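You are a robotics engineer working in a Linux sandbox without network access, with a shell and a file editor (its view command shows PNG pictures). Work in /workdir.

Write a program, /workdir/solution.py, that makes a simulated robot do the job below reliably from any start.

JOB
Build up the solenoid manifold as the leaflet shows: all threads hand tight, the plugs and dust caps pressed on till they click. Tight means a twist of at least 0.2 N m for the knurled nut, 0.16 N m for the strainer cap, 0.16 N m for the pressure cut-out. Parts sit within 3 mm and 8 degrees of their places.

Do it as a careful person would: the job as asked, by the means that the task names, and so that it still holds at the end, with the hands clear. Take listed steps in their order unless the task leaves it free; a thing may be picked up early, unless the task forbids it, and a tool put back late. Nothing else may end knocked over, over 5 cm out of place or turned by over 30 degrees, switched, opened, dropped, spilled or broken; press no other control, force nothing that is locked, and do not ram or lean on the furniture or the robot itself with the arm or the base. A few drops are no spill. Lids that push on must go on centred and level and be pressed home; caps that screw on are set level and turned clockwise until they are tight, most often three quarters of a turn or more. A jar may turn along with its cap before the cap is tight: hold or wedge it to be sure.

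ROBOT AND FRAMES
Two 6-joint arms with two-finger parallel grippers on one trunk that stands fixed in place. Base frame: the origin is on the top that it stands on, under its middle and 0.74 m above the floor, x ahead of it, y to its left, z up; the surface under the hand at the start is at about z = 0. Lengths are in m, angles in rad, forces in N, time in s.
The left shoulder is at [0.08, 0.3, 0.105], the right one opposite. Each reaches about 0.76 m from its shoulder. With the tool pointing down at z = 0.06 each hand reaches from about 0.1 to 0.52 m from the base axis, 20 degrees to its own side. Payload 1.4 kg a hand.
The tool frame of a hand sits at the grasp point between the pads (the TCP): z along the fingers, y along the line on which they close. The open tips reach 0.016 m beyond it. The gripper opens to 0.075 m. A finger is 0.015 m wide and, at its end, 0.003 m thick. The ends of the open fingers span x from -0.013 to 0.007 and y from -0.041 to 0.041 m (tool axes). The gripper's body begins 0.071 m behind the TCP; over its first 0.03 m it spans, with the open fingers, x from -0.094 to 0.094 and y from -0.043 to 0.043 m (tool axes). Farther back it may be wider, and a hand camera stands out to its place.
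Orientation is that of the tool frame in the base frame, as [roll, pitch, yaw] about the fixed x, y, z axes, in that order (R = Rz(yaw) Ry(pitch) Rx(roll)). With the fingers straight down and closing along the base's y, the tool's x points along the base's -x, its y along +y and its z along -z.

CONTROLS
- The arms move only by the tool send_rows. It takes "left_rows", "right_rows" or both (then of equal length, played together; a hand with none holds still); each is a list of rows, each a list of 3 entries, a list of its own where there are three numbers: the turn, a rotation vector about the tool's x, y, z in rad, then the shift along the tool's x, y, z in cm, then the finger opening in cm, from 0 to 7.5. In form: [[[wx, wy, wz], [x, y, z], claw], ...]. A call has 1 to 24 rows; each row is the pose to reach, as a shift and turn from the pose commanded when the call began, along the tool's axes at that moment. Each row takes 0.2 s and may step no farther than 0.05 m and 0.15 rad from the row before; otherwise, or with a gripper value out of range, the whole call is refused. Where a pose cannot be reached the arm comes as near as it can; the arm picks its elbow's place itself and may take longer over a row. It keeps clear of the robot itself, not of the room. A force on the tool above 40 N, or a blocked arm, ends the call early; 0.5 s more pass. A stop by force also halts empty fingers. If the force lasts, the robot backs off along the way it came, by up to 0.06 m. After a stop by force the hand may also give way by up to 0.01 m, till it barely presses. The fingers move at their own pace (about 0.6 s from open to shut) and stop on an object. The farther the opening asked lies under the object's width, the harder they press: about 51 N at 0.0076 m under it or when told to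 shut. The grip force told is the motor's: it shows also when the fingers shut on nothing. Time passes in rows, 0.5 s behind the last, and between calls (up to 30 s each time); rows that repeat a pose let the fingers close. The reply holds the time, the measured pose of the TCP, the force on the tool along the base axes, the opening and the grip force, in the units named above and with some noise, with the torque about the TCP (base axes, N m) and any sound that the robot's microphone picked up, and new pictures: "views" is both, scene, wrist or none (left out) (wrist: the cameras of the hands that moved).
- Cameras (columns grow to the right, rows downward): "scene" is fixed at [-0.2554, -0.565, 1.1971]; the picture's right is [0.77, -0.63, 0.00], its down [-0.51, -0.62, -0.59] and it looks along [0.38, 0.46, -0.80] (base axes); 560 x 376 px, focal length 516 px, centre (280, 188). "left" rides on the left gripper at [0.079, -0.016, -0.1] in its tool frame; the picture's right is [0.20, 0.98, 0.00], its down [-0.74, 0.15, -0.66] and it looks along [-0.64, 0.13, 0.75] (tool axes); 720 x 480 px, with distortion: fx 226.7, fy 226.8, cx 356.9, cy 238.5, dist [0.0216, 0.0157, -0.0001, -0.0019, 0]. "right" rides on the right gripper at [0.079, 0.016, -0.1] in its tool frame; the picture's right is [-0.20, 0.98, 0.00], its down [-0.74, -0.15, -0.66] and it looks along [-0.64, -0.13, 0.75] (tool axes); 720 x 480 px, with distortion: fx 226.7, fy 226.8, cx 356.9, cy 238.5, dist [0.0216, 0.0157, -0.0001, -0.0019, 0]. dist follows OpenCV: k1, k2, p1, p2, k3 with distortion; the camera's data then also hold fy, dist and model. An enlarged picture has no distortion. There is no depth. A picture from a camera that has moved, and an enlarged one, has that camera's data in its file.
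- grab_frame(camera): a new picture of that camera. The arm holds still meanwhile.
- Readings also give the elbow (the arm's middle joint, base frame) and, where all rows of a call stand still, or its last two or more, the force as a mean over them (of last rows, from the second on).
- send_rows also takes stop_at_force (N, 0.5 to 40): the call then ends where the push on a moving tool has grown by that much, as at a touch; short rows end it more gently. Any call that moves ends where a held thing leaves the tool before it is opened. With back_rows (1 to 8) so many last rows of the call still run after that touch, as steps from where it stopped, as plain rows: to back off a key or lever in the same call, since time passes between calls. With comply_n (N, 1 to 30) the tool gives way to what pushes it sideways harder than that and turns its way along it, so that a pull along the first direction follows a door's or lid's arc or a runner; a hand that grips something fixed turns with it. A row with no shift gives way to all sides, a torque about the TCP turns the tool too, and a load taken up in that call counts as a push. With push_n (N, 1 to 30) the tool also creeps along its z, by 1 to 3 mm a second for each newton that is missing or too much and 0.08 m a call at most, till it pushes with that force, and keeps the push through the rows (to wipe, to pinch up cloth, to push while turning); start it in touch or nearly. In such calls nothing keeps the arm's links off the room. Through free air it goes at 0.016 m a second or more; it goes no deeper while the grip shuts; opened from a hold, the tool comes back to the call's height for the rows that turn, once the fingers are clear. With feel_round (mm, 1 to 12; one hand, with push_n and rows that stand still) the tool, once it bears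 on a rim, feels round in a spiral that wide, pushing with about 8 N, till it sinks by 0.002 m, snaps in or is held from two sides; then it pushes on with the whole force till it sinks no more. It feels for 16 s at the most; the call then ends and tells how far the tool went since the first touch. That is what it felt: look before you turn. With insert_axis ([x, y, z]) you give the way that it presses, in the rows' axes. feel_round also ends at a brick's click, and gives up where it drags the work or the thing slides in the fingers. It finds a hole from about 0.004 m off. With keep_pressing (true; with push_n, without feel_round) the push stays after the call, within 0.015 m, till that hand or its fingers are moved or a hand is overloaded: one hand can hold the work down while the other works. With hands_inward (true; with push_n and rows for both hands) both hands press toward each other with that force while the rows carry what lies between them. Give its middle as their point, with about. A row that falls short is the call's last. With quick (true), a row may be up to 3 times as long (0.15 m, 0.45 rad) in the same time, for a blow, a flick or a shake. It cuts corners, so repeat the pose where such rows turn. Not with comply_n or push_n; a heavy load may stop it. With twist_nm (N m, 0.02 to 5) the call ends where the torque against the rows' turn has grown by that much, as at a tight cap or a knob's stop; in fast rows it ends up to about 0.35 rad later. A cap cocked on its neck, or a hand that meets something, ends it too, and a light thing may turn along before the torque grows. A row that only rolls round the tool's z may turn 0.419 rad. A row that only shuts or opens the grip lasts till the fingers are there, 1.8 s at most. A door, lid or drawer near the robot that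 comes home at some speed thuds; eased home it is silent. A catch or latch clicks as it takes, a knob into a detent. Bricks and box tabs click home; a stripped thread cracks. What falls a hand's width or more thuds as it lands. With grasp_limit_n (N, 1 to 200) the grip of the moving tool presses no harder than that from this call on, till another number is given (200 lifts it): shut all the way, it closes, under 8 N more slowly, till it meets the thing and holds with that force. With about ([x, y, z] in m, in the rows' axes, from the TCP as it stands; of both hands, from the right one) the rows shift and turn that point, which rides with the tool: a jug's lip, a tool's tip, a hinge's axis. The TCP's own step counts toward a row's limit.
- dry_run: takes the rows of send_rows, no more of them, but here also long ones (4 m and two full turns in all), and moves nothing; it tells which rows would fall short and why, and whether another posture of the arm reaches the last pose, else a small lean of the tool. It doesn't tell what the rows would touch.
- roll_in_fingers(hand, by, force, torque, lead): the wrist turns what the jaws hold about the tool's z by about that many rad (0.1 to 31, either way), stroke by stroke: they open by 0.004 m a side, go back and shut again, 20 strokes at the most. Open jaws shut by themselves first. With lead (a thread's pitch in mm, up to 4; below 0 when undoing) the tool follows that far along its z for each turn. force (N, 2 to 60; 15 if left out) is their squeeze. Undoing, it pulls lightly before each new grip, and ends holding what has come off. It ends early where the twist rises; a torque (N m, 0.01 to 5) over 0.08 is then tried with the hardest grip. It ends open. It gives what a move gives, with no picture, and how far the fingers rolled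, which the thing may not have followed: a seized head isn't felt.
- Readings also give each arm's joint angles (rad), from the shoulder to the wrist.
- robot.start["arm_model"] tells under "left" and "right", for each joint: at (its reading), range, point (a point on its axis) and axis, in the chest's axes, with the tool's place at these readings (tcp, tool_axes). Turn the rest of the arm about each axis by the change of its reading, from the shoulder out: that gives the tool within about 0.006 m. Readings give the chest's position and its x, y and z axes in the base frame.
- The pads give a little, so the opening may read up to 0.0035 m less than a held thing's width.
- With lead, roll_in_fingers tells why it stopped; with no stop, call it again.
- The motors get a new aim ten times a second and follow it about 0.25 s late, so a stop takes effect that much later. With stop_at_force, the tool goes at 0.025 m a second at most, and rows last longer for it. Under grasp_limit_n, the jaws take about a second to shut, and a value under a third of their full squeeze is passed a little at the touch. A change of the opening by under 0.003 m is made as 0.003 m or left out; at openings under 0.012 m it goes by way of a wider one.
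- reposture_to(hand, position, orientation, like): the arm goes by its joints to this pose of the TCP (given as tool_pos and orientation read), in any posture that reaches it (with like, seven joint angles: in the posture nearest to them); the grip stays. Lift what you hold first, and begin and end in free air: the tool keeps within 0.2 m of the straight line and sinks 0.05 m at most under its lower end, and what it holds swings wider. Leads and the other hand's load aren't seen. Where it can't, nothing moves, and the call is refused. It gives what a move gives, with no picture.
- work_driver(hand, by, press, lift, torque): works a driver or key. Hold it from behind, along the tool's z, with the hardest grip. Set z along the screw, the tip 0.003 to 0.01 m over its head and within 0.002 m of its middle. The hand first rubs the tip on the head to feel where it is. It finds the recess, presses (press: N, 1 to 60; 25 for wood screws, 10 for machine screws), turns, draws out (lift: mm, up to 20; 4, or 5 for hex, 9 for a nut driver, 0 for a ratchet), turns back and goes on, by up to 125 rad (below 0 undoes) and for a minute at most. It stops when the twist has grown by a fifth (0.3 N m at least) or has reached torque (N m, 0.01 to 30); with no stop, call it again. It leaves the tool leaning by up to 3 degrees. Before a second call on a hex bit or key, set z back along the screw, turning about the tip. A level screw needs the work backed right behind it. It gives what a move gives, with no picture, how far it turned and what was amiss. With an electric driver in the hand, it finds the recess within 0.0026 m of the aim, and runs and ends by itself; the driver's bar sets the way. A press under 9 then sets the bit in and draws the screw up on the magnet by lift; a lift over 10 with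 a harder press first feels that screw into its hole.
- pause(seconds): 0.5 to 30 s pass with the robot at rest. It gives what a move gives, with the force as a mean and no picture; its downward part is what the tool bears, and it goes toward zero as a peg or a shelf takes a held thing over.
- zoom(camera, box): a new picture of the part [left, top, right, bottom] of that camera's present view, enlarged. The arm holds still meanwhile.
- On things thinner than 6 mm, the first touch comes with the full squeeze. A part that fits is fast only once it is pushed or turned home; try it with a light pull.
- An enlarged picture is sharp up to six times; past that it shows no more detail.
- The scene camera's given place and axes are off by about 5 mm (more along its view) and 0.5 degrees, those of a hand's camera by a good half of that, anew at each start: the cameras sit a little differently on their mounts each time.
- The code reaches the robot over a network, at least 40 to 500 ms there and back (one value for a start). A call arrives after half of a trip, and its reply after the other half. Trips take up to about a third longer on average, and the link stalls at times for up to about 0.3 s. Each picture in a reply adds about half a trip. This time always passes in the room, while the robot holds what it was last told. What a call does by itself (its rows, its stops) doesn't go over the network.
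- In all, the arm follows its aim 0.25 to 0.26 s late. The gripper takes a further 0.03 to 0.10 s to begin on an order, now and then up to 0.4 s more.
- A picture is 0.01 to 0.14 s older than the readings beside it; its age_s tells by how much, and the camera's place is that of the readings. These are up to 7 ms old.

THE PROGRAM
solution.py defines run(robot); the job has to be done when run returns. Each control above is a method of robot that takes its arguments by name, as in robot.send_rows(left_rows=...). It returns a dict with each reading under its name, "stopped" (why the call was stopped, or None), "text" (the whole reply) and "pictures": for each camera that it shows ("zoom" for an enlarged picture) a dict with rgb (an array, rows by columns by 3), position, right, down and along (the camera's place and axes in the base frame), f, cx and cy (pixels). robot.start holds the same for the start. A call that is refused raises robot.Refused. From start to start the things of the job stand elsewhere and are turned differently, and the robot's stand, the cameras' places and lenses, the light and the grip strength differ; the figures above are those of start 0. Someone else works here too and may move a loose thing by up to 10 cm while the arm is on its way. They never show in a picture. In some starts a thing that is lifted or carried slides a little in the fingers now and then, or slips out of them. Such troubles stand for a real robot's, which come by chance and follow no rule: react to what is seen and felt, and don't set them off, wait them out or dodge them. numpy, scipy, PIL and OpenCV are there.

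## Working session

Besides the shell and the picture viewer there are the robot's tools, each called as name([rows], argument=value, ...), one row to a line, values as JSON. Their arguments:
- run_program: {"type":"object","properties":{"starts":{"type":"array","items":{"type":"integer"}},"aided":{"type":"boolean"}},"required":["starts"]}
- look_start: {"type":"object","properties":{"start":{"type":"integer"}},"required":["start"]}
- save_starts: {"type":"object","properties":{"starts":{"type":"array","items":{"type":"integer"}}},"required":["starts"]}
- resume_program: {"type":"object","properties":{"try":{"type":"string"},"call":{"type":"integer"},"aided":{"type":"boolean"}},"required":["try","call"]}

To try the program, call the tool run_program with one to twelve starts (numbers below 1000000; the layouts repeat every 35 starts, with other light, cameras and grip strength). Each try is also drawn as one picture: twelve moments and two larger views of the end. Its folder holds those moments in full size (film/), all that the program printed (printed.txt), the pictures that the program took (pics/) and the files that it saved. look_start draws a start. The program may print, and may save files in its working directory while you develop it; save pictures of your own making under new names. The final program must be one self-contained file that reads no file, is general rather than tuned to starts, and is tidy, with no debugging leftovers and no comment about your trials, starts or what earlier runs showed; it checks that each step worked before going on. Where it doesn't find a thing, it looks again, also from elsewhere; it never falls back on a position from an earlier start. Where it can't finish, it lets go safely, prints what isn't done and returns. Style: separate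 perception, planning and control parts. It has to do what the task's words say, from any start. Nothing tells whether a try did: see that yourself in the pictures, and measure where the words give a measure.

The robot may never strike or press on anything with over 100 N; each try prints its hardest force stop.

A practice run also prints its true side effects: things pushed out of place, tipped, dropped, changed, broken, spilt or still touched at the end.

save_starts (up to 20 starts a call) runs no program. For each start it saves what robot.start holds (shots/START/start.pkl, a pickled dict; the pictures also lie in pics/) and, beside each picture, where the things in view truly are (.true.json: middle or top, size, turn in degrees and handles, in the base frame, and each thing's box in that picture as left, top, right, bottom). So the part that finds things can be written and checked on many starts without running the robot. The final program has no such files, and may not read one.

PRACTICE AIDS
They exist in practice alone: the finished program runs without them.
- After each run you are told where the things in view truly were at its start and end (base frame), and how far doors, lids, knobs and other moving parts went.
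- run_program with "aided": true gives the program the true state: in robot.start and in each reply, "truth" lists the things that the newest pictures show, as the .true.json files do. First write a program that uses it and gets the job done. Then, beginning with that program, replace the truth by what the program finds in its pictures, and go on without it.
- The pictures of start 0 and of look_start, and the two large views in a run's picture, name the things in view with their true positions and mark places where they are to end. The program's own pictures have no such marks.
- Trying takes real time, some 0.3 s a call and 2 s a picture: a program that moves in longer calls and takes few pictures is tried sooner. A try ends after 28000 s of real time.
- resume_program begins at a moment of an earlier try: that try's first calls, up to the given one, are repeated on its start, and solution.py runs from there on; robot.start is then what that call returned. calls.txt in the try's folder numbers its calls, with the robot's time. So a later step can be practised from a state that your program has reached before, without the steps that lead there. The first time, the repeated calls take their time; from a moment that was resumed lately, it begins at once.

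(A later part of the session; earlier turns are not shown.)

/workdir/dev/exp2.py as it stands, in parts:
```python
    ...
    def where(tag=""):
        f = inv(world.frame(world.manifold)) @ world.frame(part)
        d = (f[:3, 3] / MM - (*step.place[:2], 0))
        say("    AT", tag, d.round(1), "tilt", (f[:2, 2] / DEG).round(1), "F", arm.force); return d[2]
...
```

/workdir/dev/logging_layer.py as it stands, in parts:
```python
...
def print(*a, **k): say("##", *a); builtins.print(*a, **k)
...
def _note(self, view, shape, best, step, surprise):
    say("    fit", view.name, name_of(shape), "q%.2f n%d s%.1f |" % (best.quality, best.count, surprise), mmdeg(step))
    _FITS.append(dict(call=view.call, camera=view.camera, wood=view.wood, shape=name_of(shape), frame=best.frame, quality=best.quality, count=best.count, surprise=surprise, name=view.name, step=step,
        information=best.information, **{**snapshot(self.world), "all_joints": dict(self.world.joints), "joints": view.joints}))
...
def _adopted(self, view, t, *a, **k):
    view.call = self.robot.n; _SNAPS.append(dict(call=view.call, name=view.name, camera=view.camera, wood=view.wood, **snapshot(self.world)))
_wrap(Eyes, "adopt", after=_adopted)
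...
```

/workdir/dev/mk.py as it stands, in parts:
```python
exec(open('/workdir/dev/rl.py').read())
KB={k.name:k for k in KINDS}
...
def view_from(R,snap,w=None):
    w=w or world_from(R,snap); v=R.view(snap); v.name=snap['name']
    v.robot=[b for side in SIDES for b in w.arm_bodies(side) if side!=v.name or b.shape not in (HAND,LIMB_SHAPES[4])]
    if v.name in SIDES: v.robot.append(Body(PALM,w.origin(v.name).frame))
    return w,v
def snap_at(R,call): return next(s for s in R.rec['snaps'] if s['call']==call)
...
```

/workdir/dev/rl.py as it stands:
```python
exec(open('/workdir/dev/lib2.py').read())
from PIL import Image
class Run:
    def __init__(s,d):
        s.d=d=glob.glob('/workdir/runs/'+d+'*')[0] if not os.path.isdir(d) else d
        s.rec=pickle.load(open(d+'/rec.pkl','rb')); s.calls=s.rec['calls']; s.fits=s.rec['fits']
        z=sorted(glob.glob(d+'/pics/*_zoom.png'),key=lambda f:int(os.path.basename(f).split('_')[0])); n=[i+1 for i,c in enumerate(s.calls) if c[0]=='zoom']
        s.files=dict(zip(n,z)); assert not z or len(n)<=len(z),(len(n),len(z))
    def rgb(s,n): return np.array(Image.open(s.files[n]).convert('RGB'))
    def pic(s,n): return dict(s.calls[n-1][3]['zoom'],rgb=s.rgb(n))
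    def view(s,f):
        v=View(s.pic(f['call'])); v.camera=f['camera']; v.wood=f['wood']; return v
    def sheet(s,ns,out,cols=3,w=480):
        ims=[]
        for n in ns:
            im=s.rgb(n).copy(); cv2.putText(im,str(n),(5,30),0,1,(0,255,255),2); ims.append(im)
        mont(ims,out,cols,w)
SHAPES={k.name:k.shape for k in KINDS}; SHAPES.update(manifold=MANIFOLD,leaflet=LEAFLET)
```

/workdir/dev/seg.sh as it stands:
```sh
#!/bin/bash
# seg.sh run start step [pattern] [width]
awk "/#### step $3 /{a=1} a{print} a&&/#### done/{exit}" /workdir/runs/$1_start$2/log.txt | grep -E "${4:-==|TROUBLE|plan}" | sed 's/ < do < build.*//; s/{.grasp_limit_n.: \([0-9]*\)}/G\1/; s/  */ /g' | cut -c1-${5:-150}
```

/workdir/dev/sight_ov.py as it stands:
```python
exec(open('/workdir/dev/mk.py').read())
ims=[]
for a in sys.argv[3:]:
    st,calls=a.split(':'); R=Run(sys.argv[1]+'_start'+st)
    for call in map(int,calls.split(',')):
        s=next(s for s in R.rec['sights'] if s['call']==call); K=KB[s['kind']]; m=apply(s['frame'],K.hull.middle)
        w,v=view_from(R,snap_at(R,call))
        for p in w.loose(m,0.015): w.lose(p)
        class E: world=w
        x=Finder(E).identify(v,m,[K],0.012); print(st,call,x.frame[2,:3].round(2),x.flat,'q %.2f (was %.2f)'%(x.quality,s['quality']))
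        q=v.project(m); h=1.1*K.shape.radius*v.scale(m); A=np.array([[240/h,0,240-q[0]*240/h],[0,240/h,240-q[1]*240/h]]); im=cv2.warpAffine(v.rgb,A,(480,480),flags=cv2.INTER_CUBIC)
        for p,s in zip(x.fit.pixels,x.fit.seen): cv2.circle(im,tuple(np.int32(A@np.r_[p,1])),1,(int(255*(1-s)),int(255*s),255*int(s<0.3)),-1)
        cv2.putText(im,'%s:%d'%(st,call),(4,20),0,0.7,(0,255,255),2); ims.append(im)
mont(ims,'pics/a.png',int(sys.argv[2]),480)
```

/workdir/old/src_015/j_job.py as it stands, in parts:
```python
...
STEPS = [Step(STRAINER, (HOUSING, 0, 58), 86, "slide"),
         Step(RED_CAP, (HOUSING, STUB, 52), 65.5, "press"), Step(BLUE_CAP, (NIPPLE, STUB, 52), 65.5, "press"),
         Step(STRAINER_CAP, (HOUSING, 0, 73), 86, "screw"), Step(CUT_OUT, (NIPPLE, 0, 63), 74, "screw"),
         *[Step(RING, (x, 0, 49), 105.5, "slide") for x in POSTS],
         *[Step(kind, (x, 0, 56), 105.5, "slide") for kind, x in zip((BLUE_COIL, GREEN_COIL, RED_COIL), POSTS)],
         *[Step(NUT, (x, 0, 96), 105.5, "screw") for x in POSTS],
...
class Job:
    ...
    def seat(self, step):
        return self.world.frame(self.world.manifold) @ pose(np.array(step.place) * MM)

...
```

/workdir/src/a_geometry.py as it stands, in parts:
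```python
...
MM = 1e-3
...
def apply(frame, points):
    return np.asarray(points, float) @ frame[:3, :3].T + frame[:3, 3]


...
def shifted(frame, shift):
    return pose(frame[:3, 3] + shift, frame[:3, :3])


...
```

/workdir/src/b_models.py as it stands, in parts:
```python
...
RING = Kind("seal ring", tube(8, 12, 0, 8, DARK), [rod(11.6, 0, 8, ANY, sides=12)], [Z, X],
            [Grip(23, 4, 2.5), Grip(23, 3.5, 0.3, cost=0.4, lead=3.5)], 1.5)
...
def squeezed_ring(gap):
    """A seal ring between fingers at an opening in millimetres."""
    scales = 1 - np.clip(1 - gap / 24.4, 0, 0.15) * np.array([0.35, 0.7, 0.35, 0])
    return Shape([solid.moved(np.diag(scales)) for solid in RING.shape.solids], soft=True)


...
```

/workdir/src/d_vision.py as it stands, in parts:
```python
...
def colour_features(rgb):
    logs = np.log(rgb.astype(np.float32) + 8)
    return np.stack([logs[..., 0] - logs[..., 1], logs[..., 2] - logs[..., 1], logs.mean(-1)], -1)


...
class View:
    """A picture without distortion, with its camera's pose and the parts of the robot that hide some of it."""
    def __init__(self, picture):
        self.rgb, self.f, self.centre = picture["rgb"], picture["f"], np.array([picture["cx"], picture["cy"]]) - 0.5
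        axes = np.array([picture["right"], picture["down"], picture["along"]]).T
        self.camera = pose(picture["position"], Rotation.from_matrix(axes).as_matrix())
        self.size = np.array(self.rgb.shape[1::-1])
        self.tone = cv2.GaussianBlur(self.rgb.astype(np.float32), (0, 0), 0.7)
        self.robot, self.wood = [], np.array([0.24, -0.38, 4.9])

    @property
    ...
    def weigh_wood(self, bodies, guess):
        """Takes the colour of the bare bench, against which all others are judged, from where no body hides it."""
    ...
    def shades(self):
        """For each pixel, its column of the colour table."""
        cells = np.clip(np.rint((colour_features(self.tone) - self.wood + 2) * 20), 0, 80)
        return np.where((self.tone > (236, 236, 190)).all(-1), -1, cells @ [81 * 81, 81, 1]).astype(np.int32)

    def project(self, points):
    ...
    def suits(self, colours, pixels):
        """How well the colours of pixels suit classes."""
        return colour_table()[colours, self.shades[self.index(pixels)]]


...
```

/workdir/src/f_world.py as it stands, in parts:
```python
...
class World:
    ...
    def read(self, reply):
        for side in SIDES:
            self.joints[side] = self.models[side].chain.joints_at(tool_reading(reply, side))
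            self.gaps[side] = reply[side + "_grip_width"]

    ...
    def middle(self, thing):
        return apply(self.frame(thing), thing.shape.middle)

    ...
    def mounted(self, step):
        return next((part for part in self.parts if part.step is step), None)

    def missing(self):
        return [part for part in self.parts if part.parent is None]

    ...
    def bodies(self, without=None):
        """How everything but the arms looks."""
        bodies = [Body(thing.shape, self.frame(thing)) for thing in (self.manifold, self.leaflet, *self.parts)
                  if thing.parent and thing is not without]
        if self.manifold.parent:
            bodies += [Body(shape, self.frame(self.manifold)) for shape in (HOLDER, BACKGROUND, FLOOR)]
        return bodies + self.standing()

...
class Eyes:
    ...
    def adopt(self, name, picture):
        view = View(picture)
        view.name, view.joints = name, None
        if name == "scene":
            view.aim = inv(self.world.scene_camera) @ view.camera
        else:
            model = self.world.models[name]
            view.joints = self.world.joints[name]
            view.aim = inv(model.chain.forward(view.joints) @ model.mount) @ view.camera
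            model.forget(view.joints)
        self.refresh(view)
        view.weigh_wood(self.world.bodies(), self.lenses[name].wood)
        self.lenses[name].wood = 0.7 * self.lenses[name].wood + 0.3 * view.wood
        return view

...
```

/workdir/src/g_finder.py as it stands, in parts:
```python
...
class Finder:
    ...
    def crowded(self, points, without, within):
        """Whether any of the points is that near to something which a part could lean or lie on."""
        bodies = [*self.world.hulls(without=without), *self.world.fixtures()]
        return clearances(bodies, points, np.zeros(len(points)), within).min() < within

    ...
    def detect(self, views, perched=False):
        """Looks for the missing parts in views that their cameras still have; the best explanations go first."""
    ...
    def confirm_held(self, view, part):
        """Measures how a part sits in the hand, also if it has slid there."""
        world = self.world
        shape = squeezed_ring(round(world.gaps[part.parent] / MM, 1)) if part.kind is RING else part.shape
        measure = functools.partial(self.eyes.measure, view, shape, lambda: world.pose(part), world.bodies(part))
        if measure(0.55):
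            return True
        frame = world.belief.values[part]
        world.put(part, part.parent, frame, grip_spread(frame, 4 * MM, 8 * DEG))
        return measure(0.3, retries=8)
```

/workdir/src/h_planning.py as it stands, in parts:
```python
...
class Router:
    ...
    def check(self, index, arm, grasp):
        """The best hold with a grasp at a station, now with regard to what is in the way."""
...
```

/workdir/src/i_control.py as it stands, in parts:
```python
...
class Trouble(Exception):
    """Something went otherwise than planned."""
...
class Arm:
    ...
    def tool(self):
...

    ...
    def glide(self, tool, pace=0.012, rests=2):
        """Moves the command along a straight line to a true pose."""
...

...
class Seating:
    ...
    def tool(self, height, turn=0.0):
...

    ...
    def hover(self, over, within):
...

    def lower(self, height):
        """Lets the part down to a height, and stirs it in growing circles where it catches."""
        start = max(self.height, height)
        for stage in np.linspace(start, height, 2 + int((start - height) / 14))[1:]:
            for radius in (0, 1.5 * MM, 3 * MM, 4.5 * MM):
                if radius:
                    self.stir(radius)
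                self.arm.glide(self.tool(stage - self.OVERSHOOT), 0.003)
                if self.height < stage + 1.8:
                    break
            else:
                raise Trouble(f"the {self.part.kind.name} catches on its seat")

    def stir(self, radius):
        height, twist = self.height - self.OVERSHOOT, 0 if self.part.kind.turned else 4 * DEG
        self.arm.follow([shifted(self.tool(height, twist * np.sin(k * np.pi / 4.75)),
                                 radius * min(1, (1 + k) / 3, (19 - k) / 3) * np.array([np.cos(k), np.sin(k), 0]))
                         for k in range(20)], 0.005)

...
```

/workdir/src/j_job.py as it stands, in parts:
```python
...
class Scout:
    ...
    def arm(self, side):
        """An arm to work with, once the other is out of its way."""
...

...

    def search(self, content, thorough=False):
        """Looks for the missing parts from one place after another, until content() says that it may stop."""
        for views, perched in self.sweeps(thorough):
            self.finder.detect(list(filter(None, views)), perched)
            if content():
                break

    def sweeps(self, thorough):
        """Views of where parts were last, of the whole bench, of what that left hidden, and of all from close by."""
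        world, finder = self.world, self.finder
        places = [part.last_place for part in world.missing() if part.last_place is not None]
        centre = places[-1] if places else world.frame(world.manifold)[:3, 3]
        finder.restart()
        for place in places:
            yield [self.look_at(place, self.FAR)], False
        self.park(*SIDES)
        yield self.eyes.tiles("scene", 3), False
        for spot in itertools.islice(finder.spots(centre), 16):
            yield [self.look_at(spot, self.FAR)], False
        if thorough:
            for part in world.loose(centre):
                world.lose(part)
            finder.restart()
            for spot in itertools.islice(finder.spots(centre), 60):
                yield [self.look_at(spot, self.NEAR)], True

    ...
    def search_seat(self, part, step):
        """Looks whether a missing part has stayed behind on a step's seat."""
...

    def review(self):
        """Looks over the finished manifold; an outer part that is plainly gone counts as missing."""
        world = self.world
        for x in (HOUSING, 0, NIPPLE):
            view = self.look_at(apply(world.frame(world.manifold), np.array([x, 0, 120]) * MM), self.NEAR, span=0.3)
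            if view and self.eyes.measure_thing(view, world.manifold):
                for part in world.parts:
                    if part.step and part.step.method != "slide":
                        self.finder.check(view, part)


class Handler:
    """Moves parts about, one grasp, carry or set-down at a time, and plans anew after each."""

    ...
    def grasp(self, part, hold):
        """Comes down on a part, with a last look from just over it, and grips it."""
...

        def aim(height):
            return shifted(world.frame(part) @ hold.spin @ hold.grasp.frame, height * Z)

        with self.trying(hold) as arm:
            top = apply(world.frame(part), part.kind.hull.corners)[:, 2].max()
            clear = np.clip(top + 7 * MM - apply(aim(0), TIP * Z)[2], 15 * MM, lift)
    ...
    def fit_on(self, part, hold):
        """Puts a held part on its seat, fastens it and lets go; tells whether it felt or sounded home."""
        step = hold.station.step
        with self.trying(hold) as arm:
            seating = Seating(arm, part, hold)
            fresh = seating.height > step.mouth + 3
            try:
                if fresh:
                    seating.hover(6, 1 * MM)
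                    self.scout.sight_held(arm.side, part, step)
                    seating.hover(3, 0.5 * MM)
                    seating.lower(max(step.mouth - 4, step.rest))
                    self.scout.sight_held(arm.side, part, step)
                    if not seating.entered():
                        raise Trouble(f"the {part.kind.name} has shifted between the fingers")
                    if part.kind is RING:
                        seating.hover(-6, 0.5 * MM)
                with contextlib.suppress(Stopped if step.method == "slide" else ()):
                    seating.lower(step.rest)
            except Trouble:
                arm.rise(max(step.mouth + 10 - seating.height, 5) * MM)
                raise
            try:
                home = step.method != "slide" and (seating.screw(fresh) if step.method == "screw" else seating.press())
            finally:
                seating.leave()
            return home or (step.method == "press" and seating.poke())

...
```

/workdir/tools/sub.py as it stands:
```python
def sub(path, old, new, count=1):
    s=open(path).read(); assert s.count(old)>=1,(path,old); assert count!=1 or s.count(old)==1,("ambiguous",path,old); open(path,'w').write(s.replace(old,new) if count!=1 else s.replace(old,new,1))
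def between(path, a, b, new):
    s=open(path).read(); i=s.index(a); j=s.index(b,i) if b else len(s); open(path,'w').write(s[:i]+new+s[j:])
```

```bash
cd /workdir && for d in runs/038_start* runs/037_start*; do awk -v d=${d#runs/} '/#### step/{st=$3; k=$4} /AT (caught|lower|hover)/&&k=="seal"{line=line" |"$0; if($2=="caught")c=1} /TROUBLE|SEATED/&&k=="seal"{ if(c) print d, st, line, substr($0,1,60); line=""; c=0}' $d/log.txt; done | sed 's/  */ /g; s/turn [-0-9.]*//g; s/AT //g; s/tilt \[[^]]*\]//g' | cut -c1-420
```

```text
038_start105 8 | hover [ -0.7 0.5 110.1]   | hover [ 0.1 0.3 108. ]   | lower [ 0.1 -1.3 97.4]   | hover [-1.3 -1.1 99.8]   | caught [-0. -1.9 91.2]   | caught [ 0.4 -1.8 80.7]   | caught [ 0.2 -1.6 70.3]   | lower [ 0.2 -1.6 69.4]   SEATED seal ring True [72.2 -0.2 49.4] [-0.2 0.3 -0. ] sd
038_start107 6 | hover [ -0.8 0.3 111.2]   | hover [ 0.4 -0.5 108.6]   | lower [ 0.9 0. 98.9]   | hover [ -0.1 -0.3 100.2]   | caught [-0.9 0.4 85.3]   | caught [-0.9 0.9 84.1]   | caught [-0.4 0.9 83.8]   !! TROUBLE the seal ring catches on its seat < lower < fit_o
038_start109 7 | hover [ -0.6 -0.3 112.2]   | hover [ -0. 0.3 107.8]   | lower [ 0.4 -1. 96.8]   | hover [ 0.3 0. 98.7]   | caught [-0.1 -0. 70. ]   | caught [-0. -0.1 70. ]   | lower [-0.4 -0. 69.2]   SEATED seal ring True [ 0.2 0. 48.4] [-0.2 0.1 -0. ] sd
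038_start109 8 | hover [ -0.2 -0.8 110.8]   | hover [ -0. 0.3 108.1]   | lower [ 1.3 -0.8 95.8]   | hover [-0.2 -1.3 98.9]   | caught [-0.5 -2.1 91.9]   | caught [-0.5 -2.1 91.9]   | caught [-0.7 -2. 91.8]   !! TROUBLE the seal ring catches on its seat < lower < fit_o
038_start110 8 | hover [ -0.6 0.2 110.9]   | hover [ -0. -0.4 108.9]   | lower [ 0.4 -0.1 97.9]   | hover [-0.2 -0. 98.8]   | caught [-0.5 -0.7 80.5]   | caught [-0.2 -1. 69.9]   | lower [ 0.1 -1. 69.3]   SEATED seal ring True [72.1 -0.1 48.2] [-0. 0.2 -0. ] sd
038_start114 6 | hover [ 0.3 0.2 109.6]   | hover [ -1.2 0.7 107.8]   | lower [ 0.4 -0.6 97. ]   | hover [ 0.4 0. 99.3]   | caught [-0.1 1.1 80.2]   | lower [-0.5 1. 69.7]   SEATED seal ring True [-72.1 0.2 50.1] [ 0.3 0.1 -0. ]
038_start122 8 | hover [ -0.2 -0.1 111. ]   | hover [ 0.2 -0.4 108. ]   | lower [ 0.4 -0.8 97.5]   | hover [-0.2 -1.1 99.4]   | caught [ 0.4 -1.1 92.5]   | caught [ 0.5 -1.1 92.5]   | caught [ 0. -1.2 92.4]   !! TROUBLE the seal ring catches on its seat < lower < fit_o
038_start124 6 | hover [ 0.4 0.5 112. ]   | hover [ -0.1 -0.1 107.5]   | lower [-0.4 0.6 99.9]   | hover [ 0.1 -1.2 99.4]   | caught [-0.6 5.7 72.1]   | caught [-0.7 5.7 72.1]   | caught [-0.5 5.7 72. ]   !! TROUBLE the seal ring catches on its seat < lower < fit_o
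037_start11 8 | hover [ -0.9 -0. 111.3]   | hover [ -0.2 -0.3 109.1]   | lower [ 0.4 -0.1 100.1]   | hover [ 0.1 0.2 99.1]   | caught [-0.2 -0.3 84. ]   | caught [-0.4 -0.1 83.8]   | caught [-0.5 -0. 83.7]   | lower [ 0.2 -0.7 68.4]   SEATED seal ring True [72. 0.3 48.8] [-0. -0.5 -0. ] sd
037_start14 8 | caught [-0.8 -0.2 83.1]   | caught [-0.9 -0.2 83. ]   | lower [-0.9 -0.6 65.4]   SEATED seal ring True [71.9 0.2 48.5] [-0.3 -0.4 -0. ] sd
037_start40 6 | hover [ -0.5 0.2 113.8]   | hover [ -0. -0.3 107.8]   | lower [ 0.2 1.2 101.3]   | hover [ 0.3 0.3 100.2]   | caught [-1.4 3.1 78.3]   | caught [-1.1 3. 76. ]   | caught [-0.9 3.1 75.5]   !! TROUBLE the seal ring catches on its seat < lower < fit_o
037_start40 7 | hover [ -0.6 0.1 112.7]   | hover [ 0.3 -0.3 108.1]   | lower [ 1.1 -0.8 100.3]   | hover [ 0.7 -0.7 100.1]   | caught [-0.9 2.6 85.7]   | caught [-1.1 3.9 81.2]   !! TROUBLE stopped in row 4 (left hand): the held thing left
037_start40 7 | hover [ -1. 0.2 111.3]   | hover [ -0.4 0.2 109.1]   | caught [ 0. 0.3 105.4]   | caught [ -0.4 0. 105.2]   | caught [ -0.6 0.6 103.8]   | lower [ 0.2 -0.5 99.5]   !! TROUBLE a pose is out of reach < joints_for < follow < gl
037_start40 7 | hover [ -1. -0. 112.2]   | hover [ 0.3 0. 109. ]   | lower [ -0.2 0.7 100.7]   | hover [ -0.2 -0.1 100.4]   | caught [-0.5 -1.6 81.7]   | caught [-0.5 -1.6 81.6]   | caught [-0.6 -1.2 81.3]   | lower [-1.1 -1.3 65.5]   SEATED seal ring True [ 0.1 0. 50.2] [-0.1 0.1 0. ] sd
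037_start43 7 | hover [ 0. -0. 112.3]   | hover [ -0.7 0.5 108.4]   | lower [ 0.2 -0.6 99.5]   | hover [ 0.6 -0. 100.2]   | caught [ 0.9 1.7 93.4]   | caught [ 1.1 1.7 93.1]   | caught [ 1.1 1.6 92.9]   !! TROUBLE the seal ring catches on its seat < lower < fit_o
037_start43 7 | hover [ 0.2 0.2 110.3]   | hover [ -0.1 -0.4 108.5]   | lower [ 0. 0. 100.1]   | hover [ 0. 0.1 100. ]   | caught [ 0.3 0.9 96.1]   | caught [ 0.4 0.9 96. ]   | caught [ 0.8 1.2 95.9]   !! TROUBLE the seal ring catches on its seat < lower < fit_o
037_start72 7 | hover [ 0.2 -0.6 111.7]   | hover [ 0.3 0.1 109.6]   | lower [ -0.4 -0.7 101.7]   | hover [-1.4 1.7 94.9]   | caught [ 0.7 2.4 80.2]   | caught [ 1.1 3. 78.1]   | caught [ 0.8 3.5 76.3]   !! TROUBLE the seal ring catches on its seat < lower < fit_o
037_start72 8 | hover [ -0.1 0.3 112.1]   | hover [ 0.1 0.7 108.6]   | lower [ -0.8 -1.5 100.3]   | hover [-0.2 -1. 99.9]   | caught [-0.6 2.5 80.5]   | caught [-0.1 2.3 80.6]   | caught [-0. 2.4 78.4]   | caught [ 0.1 2.4 78. ]   | caught [ 0.1 2.5 76.8]   !! TROUBLE the seal ring catches on its seat < lower < fit_o
037_start77 6 | hover [ 0.4 0.6 112. ]   | hover [ -0.2 0.1 108.1]   | lower [ 0.3 -0.4 97.7]   | hover [-0.4 -0. 99.6]   | caught [ 0. -0.1 86. ]   | caught [-0.2 0.2 85.7]   | caught [-0.3 0.2 85.6]   !! TROUBLE the seal ring catches on its seat < lower < fit_o
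```

```bash
cd /workdir && for s in 109 122; do dev/seg.sh 038 $s 8 "." 130 | awk '/fit_on/{a=1} a{print} /caught/{exit}' | sed 's/T \[.*//' | grep -v zoom | paste -sd' ' | sed 's/ \[\([0-9]* [0-9]*s\)\]/\n[\1]/g' | cut -c1-230 | tail -12; done
```

```text
== fit_on seal ring [340.7 175.4 118.8] 888s
[516 890s] send l 4 gap 21.5 g 3.9 F [1.8, -1.2, 0.5]   miss 0.9 1.2 0.3 -0.1 -0.4 0.2
[517 892s] send l 3 gap 21.5 g 3.9 F [-2.5, 0.7, -1.1]   miss -0.7 0.3 -0.7 0.1 0.1 -0.1  AT hover [ -0.2 -0.8 110.8] tilt [0.1 0.1] turn 0.00  fit left manifold q0.65 n1286 s2.7 | -0.7 -0.1 0.0 -0.0 0.1 -0.0  fit left seal ring q
[519 893s] send l 3 gap 21.5 g 4.0 F [-0.9, 0.5, 0.5]   miss -0.1 -0.1 2.2 -0.0 -0.2 -0.1
[520 895s] send l 3 gap 21.5 g 4.4 F [0.0, 0.7, 0.4]   miss 0.3 -0.0 -0.4 0.1 0.2 -0.1  AT hover [ -0. 0.3 108.1] tilt [0.1 0.2] turn 0.00
[521 897s] send l 7 gap 23.1 g 5.6 F [1.0, 1.1, 0.5]   miss -0.8 -1.2 -2.2 -0.0 0.6 0.2  AT lower [ 1.3 -0.8 95.8] tilt [-0.1 0.6] turn -0.00  fit left manifold q0.42 n1308 s1.2 | 0.1 0.3 -0.1 0.0 0.0 0.1  fit left seal ring q0.35
[523 899s] send l 5 gap 23.4 g 5.9 F [2.5, -0.4, 1.8]   miss -1.5 -0.5 -1.2 -0.1 1.0 -0.0
[524 900s] send l 3 gap 23.4 g 5.5 F [0.3, 0.1, 0.2]   miss -1.4 -0.3 -0.8 0.0 0.5 0.0
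[525 902s] send l 3 gap 23.4 g 5.6 F [0.0, 0.9, -0.3]   miss -1.3 0.4 -0.9 0.0 0.5 0.1
[526 903s] send l 3 gap 23.4 g 5.6 F [0.8, 0.2, -0.7]   miss -1.3 0.3 -0.6 0.1 0.3 0.0
[527 904s] send l 3 gap 23.4 g 5.7 F [-1.1, 0.5, -0.5]   miss -1.2 0.4 -0.6 0.1 0.3 0.1  AT hover [-0.2 -1.3 98.9] tilt [0.1 0.3] turn -0.00
[528 906s] send l 8 gap 23.1 g 4.0 F [1.2, 0.2, 2.0]   miss -2.0 0.8 6.7 0.0 -0.0 0.0  AT caught [-0.5 -2.1 91.9] tilt [0. 0.] turn -0.00
[488 813s] send r 4 gap 22.2 g 3.6 F [-2.0, 0.9, -0.6]   miss -2.4 2.5 -1.7 -0.2 -0.3 0.6
[489 815s] send r 4 gap 22.2 g 3.4 F [-2.2, 0.0, -0.7]   miss 0.0 0.2 -0.5 0.0 0.4 -0.0  AT hover [ -0.2 -0.1 111. ] tilt [0.1 0.4] turn 0.00  fit right manifold q0.64 n1134 s2.9 | -0.9 -0.2 -0.2 -0.0 0.2 0.0  fit right seal ring 
[491 816s] send r 3 gap 22.2 g 3.4 F [0.2, -0.2, 0.2]   miss 0.7 -0.6 1.9 0.3 -0.1 -0.3
[492 818s] send r 3 gap 22.2 g 3.3 F [-1.6, 0.0, 0.3]   miss -0.3 -0.4 -0.6 0.1 0.2 -0.2
[493 819s] send r 3 gap 22.2 g 3.4 F [-1.9, -0.7, -1.4]   miss -0.3 -0.3 -0.5 0.1 0.2 0.0  AT hover [ 0.2 -0.4 108. ] tilt [0.1 0.2] turn -0.00
[494 821s] send r 7 gap 24.2 g 6.0 F [-4.6, -1.2, -2.3]   miss -0.6 -0.4 -0.5 -0.3 0.3 -0.0  AT lower [ 0.4 -0.8 97.5] tilt [-0.3 0.3] turn 0.00  fit right manifold q0.65 n1185 s1.3 | -0.2 -0.4 -0.2 -0.0 0.1 -0.0  fit right seal r
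[496 824s] send r 5 gap 24.2 g 5.8 F [1.1, 1.8, 0.3]   miss -1.5 -0.0 -1.2 -0.2 0.9 0.1
[497 825s] send r 3 gap 24.2 g 5.7 F [1.7, 0.2, 0.2]   miss -1.4 -0.2 -1.0 -0.1 0.5 0.1
[498 826s] send r 3 gap 24.2 g 5.9 F [-0.4, -0.5, 0.2]   miss -1.4 -0.1 -0.8 -0.1 0.3 0.1
[499 827s] send r 3 gap 24.2 g 6.2 F [0.6, 1.2, 0.0]   miss -1.1 0.1 0.0 -0.1 0.2 0.1
[500 828s] send r 3 gap 24.2 g 6.0 F [-2.2, -0.1, -1.6]   miss -1.1 0.1 -0.1 -0.1 0.2 0.1  AT hover [-0.2 -1.1 99.4] tilt [-0.1 0.2] turn -0.00
[501 831s] send r 8 gap 24.2 g 2.8 F [-0.8, 0.9, 2.4]   miss -1.1 -0.6 7.0 0.2 -0.4 0.1  AT caught [ 0.4 -1.1 92.5] tilt [ 0.2 -0.4] turn -0.00
```

```bash
cd /workdir && cat dev/ov.py; sed -n 258,266p src/d_vision.py; python3 dev/ov.py 038 2 113:1185,1187; grep -h -B1 "presence" runs/038_start*/log.txt | grep -E "presence" | awk '{k=$2" "$3; v=$NF; if(v<0.2) print k, v}' | sort | awk '{printf "%s; ", $0}' | cut -c1-1500
```

```text
# ov.py RUN COLS start:call[,call] ... : overlays of the believed things on pictures (after the last fit in that picture)
import sys
exec(open('/workdir/dev/mk.py').read())
ims=[]; runs={}
for a in sys.argv[3:]:
    s,ns=a.split(':'); R=runs.get(s) or Run('/workdir/runs/%s_start%s'%(sys.argv[1],s)); runs[s]=R
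    for n in map(int,ns.split(',')):
        im=R.rgb(n).copy(); last={}
        for f in R.fits:
            if f['call']==n: last[f['shape']]=f
        for k,f in enumerate(last.values()):
            w,v=view_from(R,f); b=Body(SHAPES[f['shape']],f['frame'])
            others=[o for o in w.bodies() if o.shape is not b.shape]
            for p in Outline(v,b,others).pixels: cv2.circle(im,(int(round(p[0])),int(round(p[1]))),1,(0,255,255) if f['shape']=='manifold' else (255,0,255),-1)
        cv2.putText(im,'%s:%d'%(s,n),(5,30),0,1,(0,255,255),2); ims.append(im)
cols=int(sys.argv[2]); mont(ims,'/workdir/pics/a.png',cols,min(720,1500//cols))
    """From -1 to 1: how much better the picture's colours suit the scene with a body than without it."""
    steps = np.linspace(-1, 1, 41) * body.shape.radius * view.scale(body.middle)
    pixels = view.project(body.middle) + np.stack(np.meshgrid(steps, steps), -1).reshape(-1, 2)
    pixels = pixels[view.inside(pixels)]
    there, gone = (cast([*bodies, *others, *view.robot], view.eye, view.rays(pixels))[1] for bodies in ([body], []))
    telling = (there != gone) & (there != ANY) & (gone != ANY)
    return (view.suits(there, pixels) - view.suits(gone, pixels))[telling].sum() / (telling.sum() + 60)
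blue dust -0.08; blue dust 0.00; blue dust 0.00; blue dust 0.00; blue dust 0.00; blue dust 0.00; blue dust 0.00; blue dust 0.00; blue dust 0.00; blue dust 0.00; blue dust 0.00; blue dust 0.00; blue dust 0.00; blue dust 0.00; blue dust 0.00; blue dust 0.00; blue dust 0.00; coil plug -0.08; coil plug 0.00; coil plug 0.00; coil plug 0.00; coil plug 0.00; coil plug 0.00; coil plug 0.00; coil plug 0.00; coil plug 0.00; coil plug 0.00; coil plug 0.00; coil plug 0.00; coil plug 0.00; coil plug 0.00; coil plug 0.00; coil plug 0.00; coil plug 0.00; coil plug 0.00; coil plug 0.00; coil plug 0.00; coil plug 0.00; coil plug 0.00; coil plug 0.00; coil plug 0.00; coil plug 0.00; coil plug 0.00; coil plug 0.00; coil plug 0.02; coil plug 0.04; coil plug 0.18; knurled nut -0.10; knurled nut -0.21; knurled nut 0.00; knurled nut 0.00; knurled nut 0.00; knurled nut 0.00; knurled nut 0.00; knurled nut 0.00; knurled nut 0.00; knurled nut 0.00; knurled nut 0.00; knurled nut 0.00; knurled nut 0.00; knurled nut 0.00; knurled nut 0.00; knurled nut 0.00; knurled nut 0.00; knurled nut 0.00; knurled nut 0.00; knurled nut 0.00; knurled nut 0.00; knurled nut 0.00; knurled nut 0.00; knurled nut 0.00; knurled nut 0.00; knurled nut 0.00; knurled nut 0.00; knurled nut 0.00; knurled nut 0.00; knurled nut 0.00; knurled nut 0.00; knurled nut 0.00; knurled nut 0.00; knurled nut 0.00; knurled nut 0.00; knurled nut 0.00; knurled nut 0.00; knurled nut 0.00; knurled nut 0.00; knurled nut 0.11; pressure cut-out 0.00; pTraceback (most recent call last):
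  File "/workdir/dev/ov.py", line 8, in <module>
    im=R.rgb(n).copy(); last={}
       ~~~~~^^^
  File "<string>", line 9, in rgb
KeyError: 1185
```

```bash
cd /workdir && grep -A14 "^\[1187\]" runs/038_start113/log.txt | cut -c1-110; python3 dev/ov.py 038 2 113:1187
```

```text
[1187] zoom right
    fit right manifold q0.66 n695 s1.6 | -1.1 1.5 1.1 0.2 0.0 0.2
    fit right red dust cap q0.00 n0 s0.0 | 0.0 0.0 0.0 0.0 0.0 0.0
    presence red dust cap 0.00
    fit right blue dust cap q0.00 n0 s0.0 | 0.0 0.0 0.0 0.0 0.0 0.0
    presence blue dust cap 0.00
    fit right strainer cap q0.97 n21 s0.2 | 0.2 0.2 -0.3 0.1 -0.2 -0.0
    presence strainer cap 0.18
    fit right pressure cut-out q0.00 n0 s0.0 | 0.0 0.0 0.0 0.0 0.0 0.0
    presence pressure cut-out 0.00
    fit right knurled nut q0.39 n189 s1.1 | 0.4 0.3 0.8 0.1 0.3 0.0
    presence knurled nut -0.21
    fit right knurled nut q0.50 n199 s1.2 | 0.3 -0.2 1.3 0.6 0.3 0.0
    fit right knurled nut q0.50 n199 s1.4 | 0.2 -0.7 1.6 0.5 0.4 -0.0
    fit right coil plug q0.73 n240 s1.4 | 0.5 -0.1 -0.0 0.0 0.7 0.0
```

View /workdir/pics/a.png

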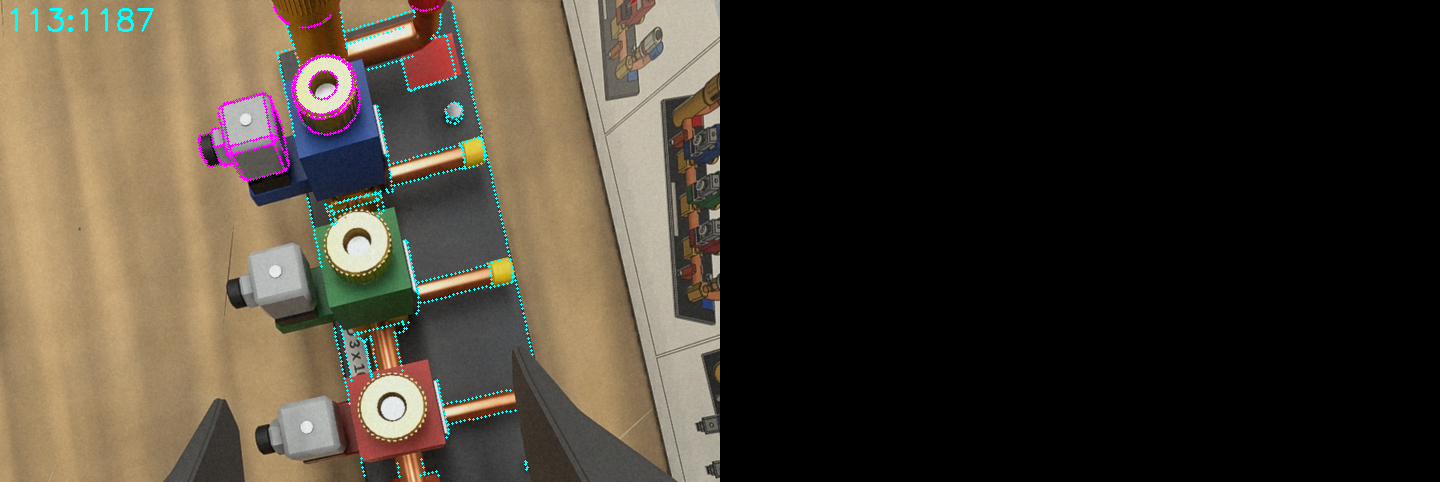

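```bash
cd /workdir && python3 - <<'E'
exec(open('/workdir/dev/mk.py').read())
R=Run('/workdir/runs/038_start113'); s=snap_at(R,1187); w,v=view_from(R,s)
for p in [(305,75),(338,250),(372,405),(392,408),(358,245),(100,300),(340,35)]:
    t=v.tone[p[1],p[0]]; print(p,t.round(),(colour_features(t)-v.wood).round(2),v.suits(slice(None),np.array(p)).round(1))
import glob
for d in sorted(glob.glob('/workdir/runs/038_start*')):
    R=Run(d); ns=[n for n in R.files][-3:]
    print(d[-3:],[np.percentile(cv2.blur(R.rgb(n),(3,3)).reshape(-1,3),99.95,axis=0) for n in ns[1:2]], snap_at(R,ns[1])['wood'].round(2))
E
```

```text
(305, 75) [228. 231. 182.] [-0.18  0.07  0.45] [0.2 0.2 0.2 0.9 0.4 1.  0.1 0.  0.1 0.  1. ]
(338, 250) [231. 236. 204.] [-0.19  0.16  0.49] [0.1 0.1 0.2 1.  0.7 0.6 0.1 0.  0.  0.  1. ]
(372, 405) [232. 236. 209.] [-0.19  0.19  0.5 ] [0.  0.1 0.2 1.  0.7 0.3 0.  0.  0.  0.  1. ]
(392, 408) [230. 234. 234.] [-0.18  0.31  0.53] [0.  0.1 0.2 1.  0.8 0.2 0.  0.  0.  0.  1. ]
(358, 245) [230. 235. 234.] [-0.19  0.3   0.54] [0.  0.1 0.2 1.  0.8 0.2 0.  0.  0.  0.  1. ]
(100, 300) [185. 155. 112.] [ 0.   -0.01  0.1 ] [1.  0.  0.  0.  0.2 0.  0.1 0.  0.  0.  1. ]
(340, 35) [121.  59.  15.] [ 0.48 -0.77 -0.88] [0.  0.  0.  0.  0.  1.  1.  0.1 0.2 0.  1. ]
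105 [array([255., 254., 254.])] [ 0.15 -0.32  5.  ]
106 [array([255., 255., 255.])] [ 0.14 -0.26  5.01]
107 [array([255., 255., 255.])] [ 0.17 -0.34  4.96]
108 [array([220., 208., 191.])] [ 0.18 -0.3   5.01]
109 [array([216., 217., 214.])] [ 0.2  -0.37  4.73]
110 [array([237., 229., 227.])] [ 0.13 -0.23  5.1 ]
111 [array([255., 255., 255.])] [ 0.12 -0.26  5.02]
112 [array([255., 255., 255.])] [ 0.16 -0.32  5.01]
113 [array([220., 221., 221.])] [ 0.17 -0.3   4.82]
114 [array([250., 247., 246.])] [ 0.22 -0.34  5.07]
122 [array([238., 237., 236.])] [ 0.17 -0.31  4.93]
124 [array([238., 239., 236.])] [ 0.18 -0.34  4.85]
```

```bash
cd /workdir && python3 - <<'E'
import sys; sys.path.insert(0,'tools')
from sub import *
sub('src/d_vision.py','''        self.robot, self.wood = [], np.array([0.24, -0.38, 4.9])
''','''        self.robot, self.wood, self.white = [], np.array([0.24, -0.38, 4.9]), cv2.blur(self.tone, (3, 3)).max((0, 1))
''')
sub('src/d_vision.py','''        return np.where((self.tone > (236, 236, 190)).all(-1), -1, cells @ [81 * 81, 81, 1]).astype(np.int32)
''','''        glare = (self.tone > np.maximum(self.white, 200) * (0.925, 0.925, 0.745)).all(-1)
        return np.where(glare, -1, cells @ [81 * 81, 81, 1]).astype(np.int32)
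''')
sub('src/f_world.py','''        view.weigh_wood(self.world.bodies(), self.lenses[name].wood)
        self.lenses[name].wood = 0.7 * self.lenses[name].wood + 0.3 * view.wood
''','''        view.weigh_wood(self.world.bodies(), lens.wood)
        lens.wood = 0.7 * lens.wood + 0.3 * view.wood
        lens.white = view.white = np.maximum(lens.white, view.white)
''')
sub('src/f_world.py','''        view = View(picture)
        view.name, view.joints = name, None
''','''        view, lens = View(picture), self.lenses[name]
        view.name, view.joints = name, None
''')
sub('dev/logging_layer.py','''dict(call=view.call, name=view.name, camera=view.camera, wood=view.wood,''','''dict(call=view.call, name=view.name, camera=view.camera, wood=view.wood, white=view.white,''')
sub('dev/logging_layer.py','''dict(call=view.call, camera=view.camera, wood=view.wood,''','''dict(call=view.call, camera=view.camera, wood=view.wood, white=view.white,''')
sub('dev/rl.py',"v.wood=f['wood'];","v.wood=f['wood']; v.white=f.get('white',np.full(3,255.));")
sub('src/g_finder.py','''        shape = squeezed_ring(round(world.gaps[part.parent] / MM, 1)) if part.kind is RING else part.shape
''','''        squeezed = part.kind is RING and not self.crowded(world.middle(part)[None], part, 1 * MM)
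        shape = squeezed_ring(round(world.gaps[part.parent] / MM, 1)) if squeezed else part.shape
''')
E
python3 - <<'E'
exec(open('/workdir/dev/mk.py').read())
for d in sorted(glob.glob('/workdir/runs/038_start*')):
    R=Run(d); W={}; out={}
    for s in R.rec['snaps'][:70]:
        v=View(R.pic(s['call'])); W[s['name']]=np.maximum(W.get(s['name'],0),v.white); out.setdefault(s['name'],[]).append(W[s['name']])
    print(d[-3:],' '.join('%s %s>%s'%(k[0],o[min(2,len(o)-1)].astype(int),o[-1].astype(int)) for k,o in out.items()))
E
```

```text
Traceback (most recent call last):
  File "<stdin>", line 5, in <module>
  File "<string>", line 10, in pic
KeyError: 'zoom'
```

```bash
cd /workdir && python3 - <<'E'
exec(open('/workdir/dev/mk.py').read())
for d in sorted(glob.glob('/workdir/runs/038_start*')):
    R=Run(d); W={}; out={}
    for s in R.rec['snaps'][1:70]:
        v=View(R.pic(s['call'])); W[s['name']]=np.maximum(W.get(s['name'],0),v.white); out.setdefault(s['name'],[]).append(W[s['name']])
    print(d[-3:],' '.join('%s %s>%s'%(k[0],o[min(2,len(o)-1)].astype(int),o[-1].astype(int)) for k,o in out.items()))
E
```

```text
105 s [214 223 226]>[224 223 226] l [245 251 253]>[254 254 254] r [254 254 254]>[254 254 254]
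106 s [254 254 254]>[254 254 254] l [253 253 254]>[254 254 254] r [254 254 254]>[254 254 254]
107 s [254 254 254]>[254 254 254] l [253 254 247]>[254 254 254] r [247 237 232]>[254 254 254]
108 s [245 247 254]>[252 248 254] l [254 254 254]>[254 254 254] r [254 253 252]>[254 253 252]
109 s [244 251 248]>[249 251 249] l [252 254 254]>[254 254 254] r [249 254 254]>[249 254 254]
110 s [251 252 254]>[252 252 254] l [254 254 254]>[254 254 254] r [254 254 254]>[254 254 254]
111 s [245 221 211]>[245 234 231] l [254 250 251]>[254 250 251] r [254 254 254]>[254 254 254]
112 s [211 215 215]>[224 229 235] l [254 252 252]>[254 254 252] r [254 254 254]>[254 254 254]
113 s [248 242 237]>[253 245 241] l [254 254 245]>[254 254 245] r [236 236 241]>[236 239 241]
114 s [254 254 252]>[254 254 252] l [254 254 252]>[254 254 252] r [254 254 254]>[254 254 254]
122 s [253 240 230]>[254 254 254] l [237 235 234]>[254 254 234] r [254 252 246]>[254 254 254]
124 s [254 254 252]>[254 254 254] l [252 253 253]>[254 254 253] r [254 254 254]>[254 254 254]
```

```bash
cd /workdir && python3 - <<'E'
import sys; sys.path.insert(0,'tools')
from sub import *
between('src/i_control.py','    def lower(self, height):','    def stir(self, radius):','''    def lower(self, height, stirs=3):
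        """Lets the part down to a height, and stirs it in growing circles where it catches."""
        start = max(self.height, height)
        for stage in np.linspace(start, height, 2 + int((start - height) / 14))[1:]:
            for radius in 1.5 * MM * np.arange(stirs + 1):
                if radius:
                    self.stir(radius)
                self.arm.glide(self.tool(stage - self.OVERSHOOT), 0.003)
                if self.height < stage + 1.8:
                    break
            else:
                raise Trouble(f"the {self.part.kind.name} catches on its seat")

    def bring_down(self):
        """Lowers a part that is over the mouth. Rubber clings while it is held, so a ring that catches is left to slide."""
        if self.part.kind is RING:
            with contextlib.suppress(Trouble):
                self.hover(-6, 0.5 * MM)
                self.lower(self.step.rest, stirs=1)
        else:
            with contextlib.suppress(Stopped if self.step.method == "slide" else ()):
                self.lower(self.step.rest)

''')
sub('src/j_job.py','''                    if part.kind is RING:
                        seating.hover(-6, 0.5 * MM)
                with contextlib.suppress(Stopped if step.method == "slide" else ()):
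                    seating.lower(step.rest)
''','''                seating.bring_down()
''')
sub('src/j_job.py','''        def aim(height):
            return shifted(world.frame(part) @ hold.spin @ hold.grasp.frame, height * Z)
''','''        def aim(height):
            frame = hold.station.frame if hold.station.step else world.frame(part)
            way = world.middle(part) - apply(frame, part.shape.middle) + height * Z
            return shifted(frame @ hold.spin @ hold.grasp.frame, way)
''')
between('src/j_job.py','    def search(self, content, thorough=False):','    def sweeps(self, thorough):','''    def search(self, content, thorough=False):
        """Looks for the missing parts from one place after another, until content() says that it may stop."""
        self.search_seats()
        sweeps = self.sweeps(thorough)
        while not content() and (sweep := next(sweeps, None)):
            self.finder.detect(list(filter(None, sweep[0])), perched=sweep[1])

''')
sub('src/j_job.py','''    def review(self):
''','''    def search_seats(self):
        """Looks for the parts that went missing over a free seat."""
        world = self.world
        for part, step in itertools.product(world.missing(), STEPS):
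            if (part.kind is step.kind and part.last_place is not None and not world.mounted(step)
                    and np.linalg.norm(world.seat(step, 0)[:3, 3] - part.last_place) < 0.02):
                self.search_seat(part, step)

    def review(self):
''')
sub('src/j_job.py','''                        self.finder.check(view, part)


class Handler''','''                        self.finder.check(view, part)
        self.search_seats()


class Handler''')
E
grep -n "hold.station.step" src/j_job.py; python3 dev/sight_ov.py 038 3 105:188; grep -n -A3 "^\[188\]" runs/038_start105/log.txt | cut -c1-150; cat dev/end_eval.py; cat dev/end_rep2.py
```

```text
219:        elif not hold.station.step:
221:        return hold if hold.station.step is step else None
229:            frame = hold.station.frame if hold.station.step else world.frame(part)
259:        world, step = self.world, hold.station.step
286:        step = hold.station.step
105 188 [-1.  0.  0.] True q 0.21 (was 0.34)
426:[188] zoom right
427-    cand 188 [355.  46.] coil plug up [-1.  0.  0.] m207 q0.34  cpu 2.5
428-    fit right coil plug q0.65 n399 s0.2 | -0.0 0.0 -1.0 -0.3 0.1 -0.0
429-  plan coil plug cpu 16.6 r(0.349 0.036) t-7 o9 c3.3
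exec(open('/workdir/dev/mk.py').read())
import multiprocessing as mp
FL={('031_start10','strainer cap'),('031_start11','knurled nut'),('032_start14','blue dust cap'),('032_start14','coil plug'),('032_start14','pressure cut-out'),('032_start15','coil plug'),('032_start15','pressure cut-out')}
keep=Finder.right_way_round; got=[]
def spy(self,found,part,perched):
    middle=pose(found.kind.hull.middle)
    sw=self.judged(found._replace(frame=found.frame@middle@pose(turn=np.pi*Y)@inv(middle)),part,perched); got.append((found,sw)); return found
Finder.right_way_round=spy
def one(R,call,K,m,tag):
    w,v=view_from(R,snap_at(R,call))
    for p in w.loose(m,0.012): w.lose(p)
    class E: world=w
    got.clear(); Finder(E).identify(v,m,[K],0.012)
    if not got: return []
    a,b=got[-1]; c=apply(a.frame,K.hull.middle); q=v.project(c); h=1.25*K.shape.radius*v.scale(c); A=np.array([[80/h,0,80-q[0]*80/h],[0,80/h,80-q[1]*80/h]])
    tops=[A@np.r_[v.project(apply(x.frame,(0,0,z))),1] for x in (a,b) for z in (0,K.height)]
    return [dict(run=os.path.basename(R.d),call=call,cam=v.name,kind=K.name,tag=tag,a=(a.frame,tuple(a.fit),a.quality),b=(b.frame,tuple(b.fit),b.quality),flat=a.flat,im=cv2.warpAffine(v.rgb,A,(160,160),flags=cv2.INTER_CUBIC),tops=tops,steep=unit(v.eye-c)[2])]
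def evaluate(d):
    R=Run(d); out=[]; want=lambda n:any(k in n for k in KINDS_WANTED)
    if os.path.exists(d+'/shots.pkl'):
        for name,call,m in pickle.load(open(d+'/shots.pkl','rb')):
            if want(name): out+=one(R,call,KB[name],m,'down' if (os.path.basename(d),name) in FL else 'up')
    for s in R.rec['sights']:
        if want(s['kind']) and s['quality']>0.33: out+=one(R,s['call'],KB[s['kind']],apply(s['frame'],KB[s['kind']].hull.middle),'')
    return out
KINDS_WANTED=sys.argv[1].split(',')
cv2.setNumThreads(1)
with mp.Pool(2) as p: res=sum(p.map(evaluate,sorted(sum((glob.glob('/workdir/runs/'+a+'*') for a in sys.argv[2:]),[])),1),[])
pickle.dump(res,open('/tmp/ends.pkl','wb')); print(len(res))
exec(open('/workdir/dev/mk.py').read())
res=pickle.load(open('/tmp/ends.pkl','rb')); ims=[]; L=collections.defaultdict(list); RR={}
def truth(r):
    R=RR.setdefault(r['run'],None) or Run(r['run']); RR[r['run']]=R; K=KB[r['kind']]; m=apply(r['a'][0],K.hull.middle)
    for c in R.calls[max(r['call']-2,0):r['call']+1][::-1]:
        T=c[2].get('truth') or []; T=T.get('things',[]) if isinstance(T,dict) else T
        for t in T:
            if t['name'] in r['kind'] and 'centre' in t and np.linalg.norm(t['centre']-m)<0.02: return t
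for r in res:
    a,b=Fit(*r['a'][1]),Fit(*r['b'][1]); lead=evidence(a,b)-evidence(b,a); z=r['a'][0][2,2]; t=truth(r)
    tz=np.cos(t['tilt']*DEG) if t and 'cut' not in r['kind'] else 0
    if abs(tz)>0.7 and r['cam']!='scene': L[r['kind'],'up' if tz>0 else 'down'].append(lead*np.sign(z*tz))
    if r['cam']!='scene' and ((abs(tz)>0.7 and lead*np.sign(z*tz)<0.02) or (abs(tz)<=0.7 and (abs(lead)<0.03 or lead<0))):
        im=r['im'].copy(); t=r['tops'][:2] if lead>0 else r['tops'][2:]
        cv2.arrowedLine(im,tuple(np.int32(t[0])),tuple(np.int32(t[1])),(0,255,0),1,cv2.LINE_AA,tipLength=0.2)
        cv2.putText(im,'%s/%s:%d'%(r['run'][1:3],r['run'][9:],r['call']),(2,12),0,0.4,(0,0,0)); cv2.putText(im,'z%.1f %.3f q%.2f'%(z*np.sign(lead),abs(lead),max(a.quality,b.quality)),(2,155),0,0.45,(255,255,255)); ims.append(im)
for k,v in sorted(L.items()): print(k,len(v),np.sort(v)[:6].round(3),'median %.3f'%np.median(v))
print(len(ims)); mont(ims[:90],'pics/a.png',10,160)
```

```bash
cd /workdir && grep -E "cand.*coil plug" runs/038_start105/log.txt | cut -c1-100 | head -12; python3 dev/ov.py 038 2 105:188,190
```

```text
    cand 31 [243. 102.] coil plug up [1. 0. 0.] m732 q0.81  cpu 1.5
    cand 43 [372.  51.] coil plug up [1. 0. 0.] m98 q0.64  cpu 1.3
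    cand 48 [177. -87.] coil plug up [1. 0. 0.] m711 q0.82  cpu 1.5
    cand 64 [501. 111.] coil plug up [ 0. -1.  0.] m56 q0.00  cpu 0.3
    cand 66 [504. 132.] coil plug up [0. 0. 1.] m13 q0.00  cpu 0.3
    cand 75 [492. -66.] coil plug up [0. 0. 1.] m33 q0.00  cpu 0.3
    cand 93 [ 582. -585.] coil plug up [1. 0. 0.] m425 q0.02  cpu 2.3
    cand 96 [558. -87.] coil plug up [ 0. -1.  0.] m1 q0.00  cpu 0.2
    cand 188 [355.  46.] coil plug up [-1.  0.  0.] m207 q0.34  cpu 2.5
    cand 202 [356.  36.] coil plug up [1. 0. 0.] m173 q0.26  cpu 2.4
    cand 206 [345.  24.] coil plug up [1. 0. 0.] m426 q0.54  cpu 5.3
    cand 207 [348.  -3.] coil plug up [1. 0. 0.] m426 q0.35 LEAN cpu 4.8
```

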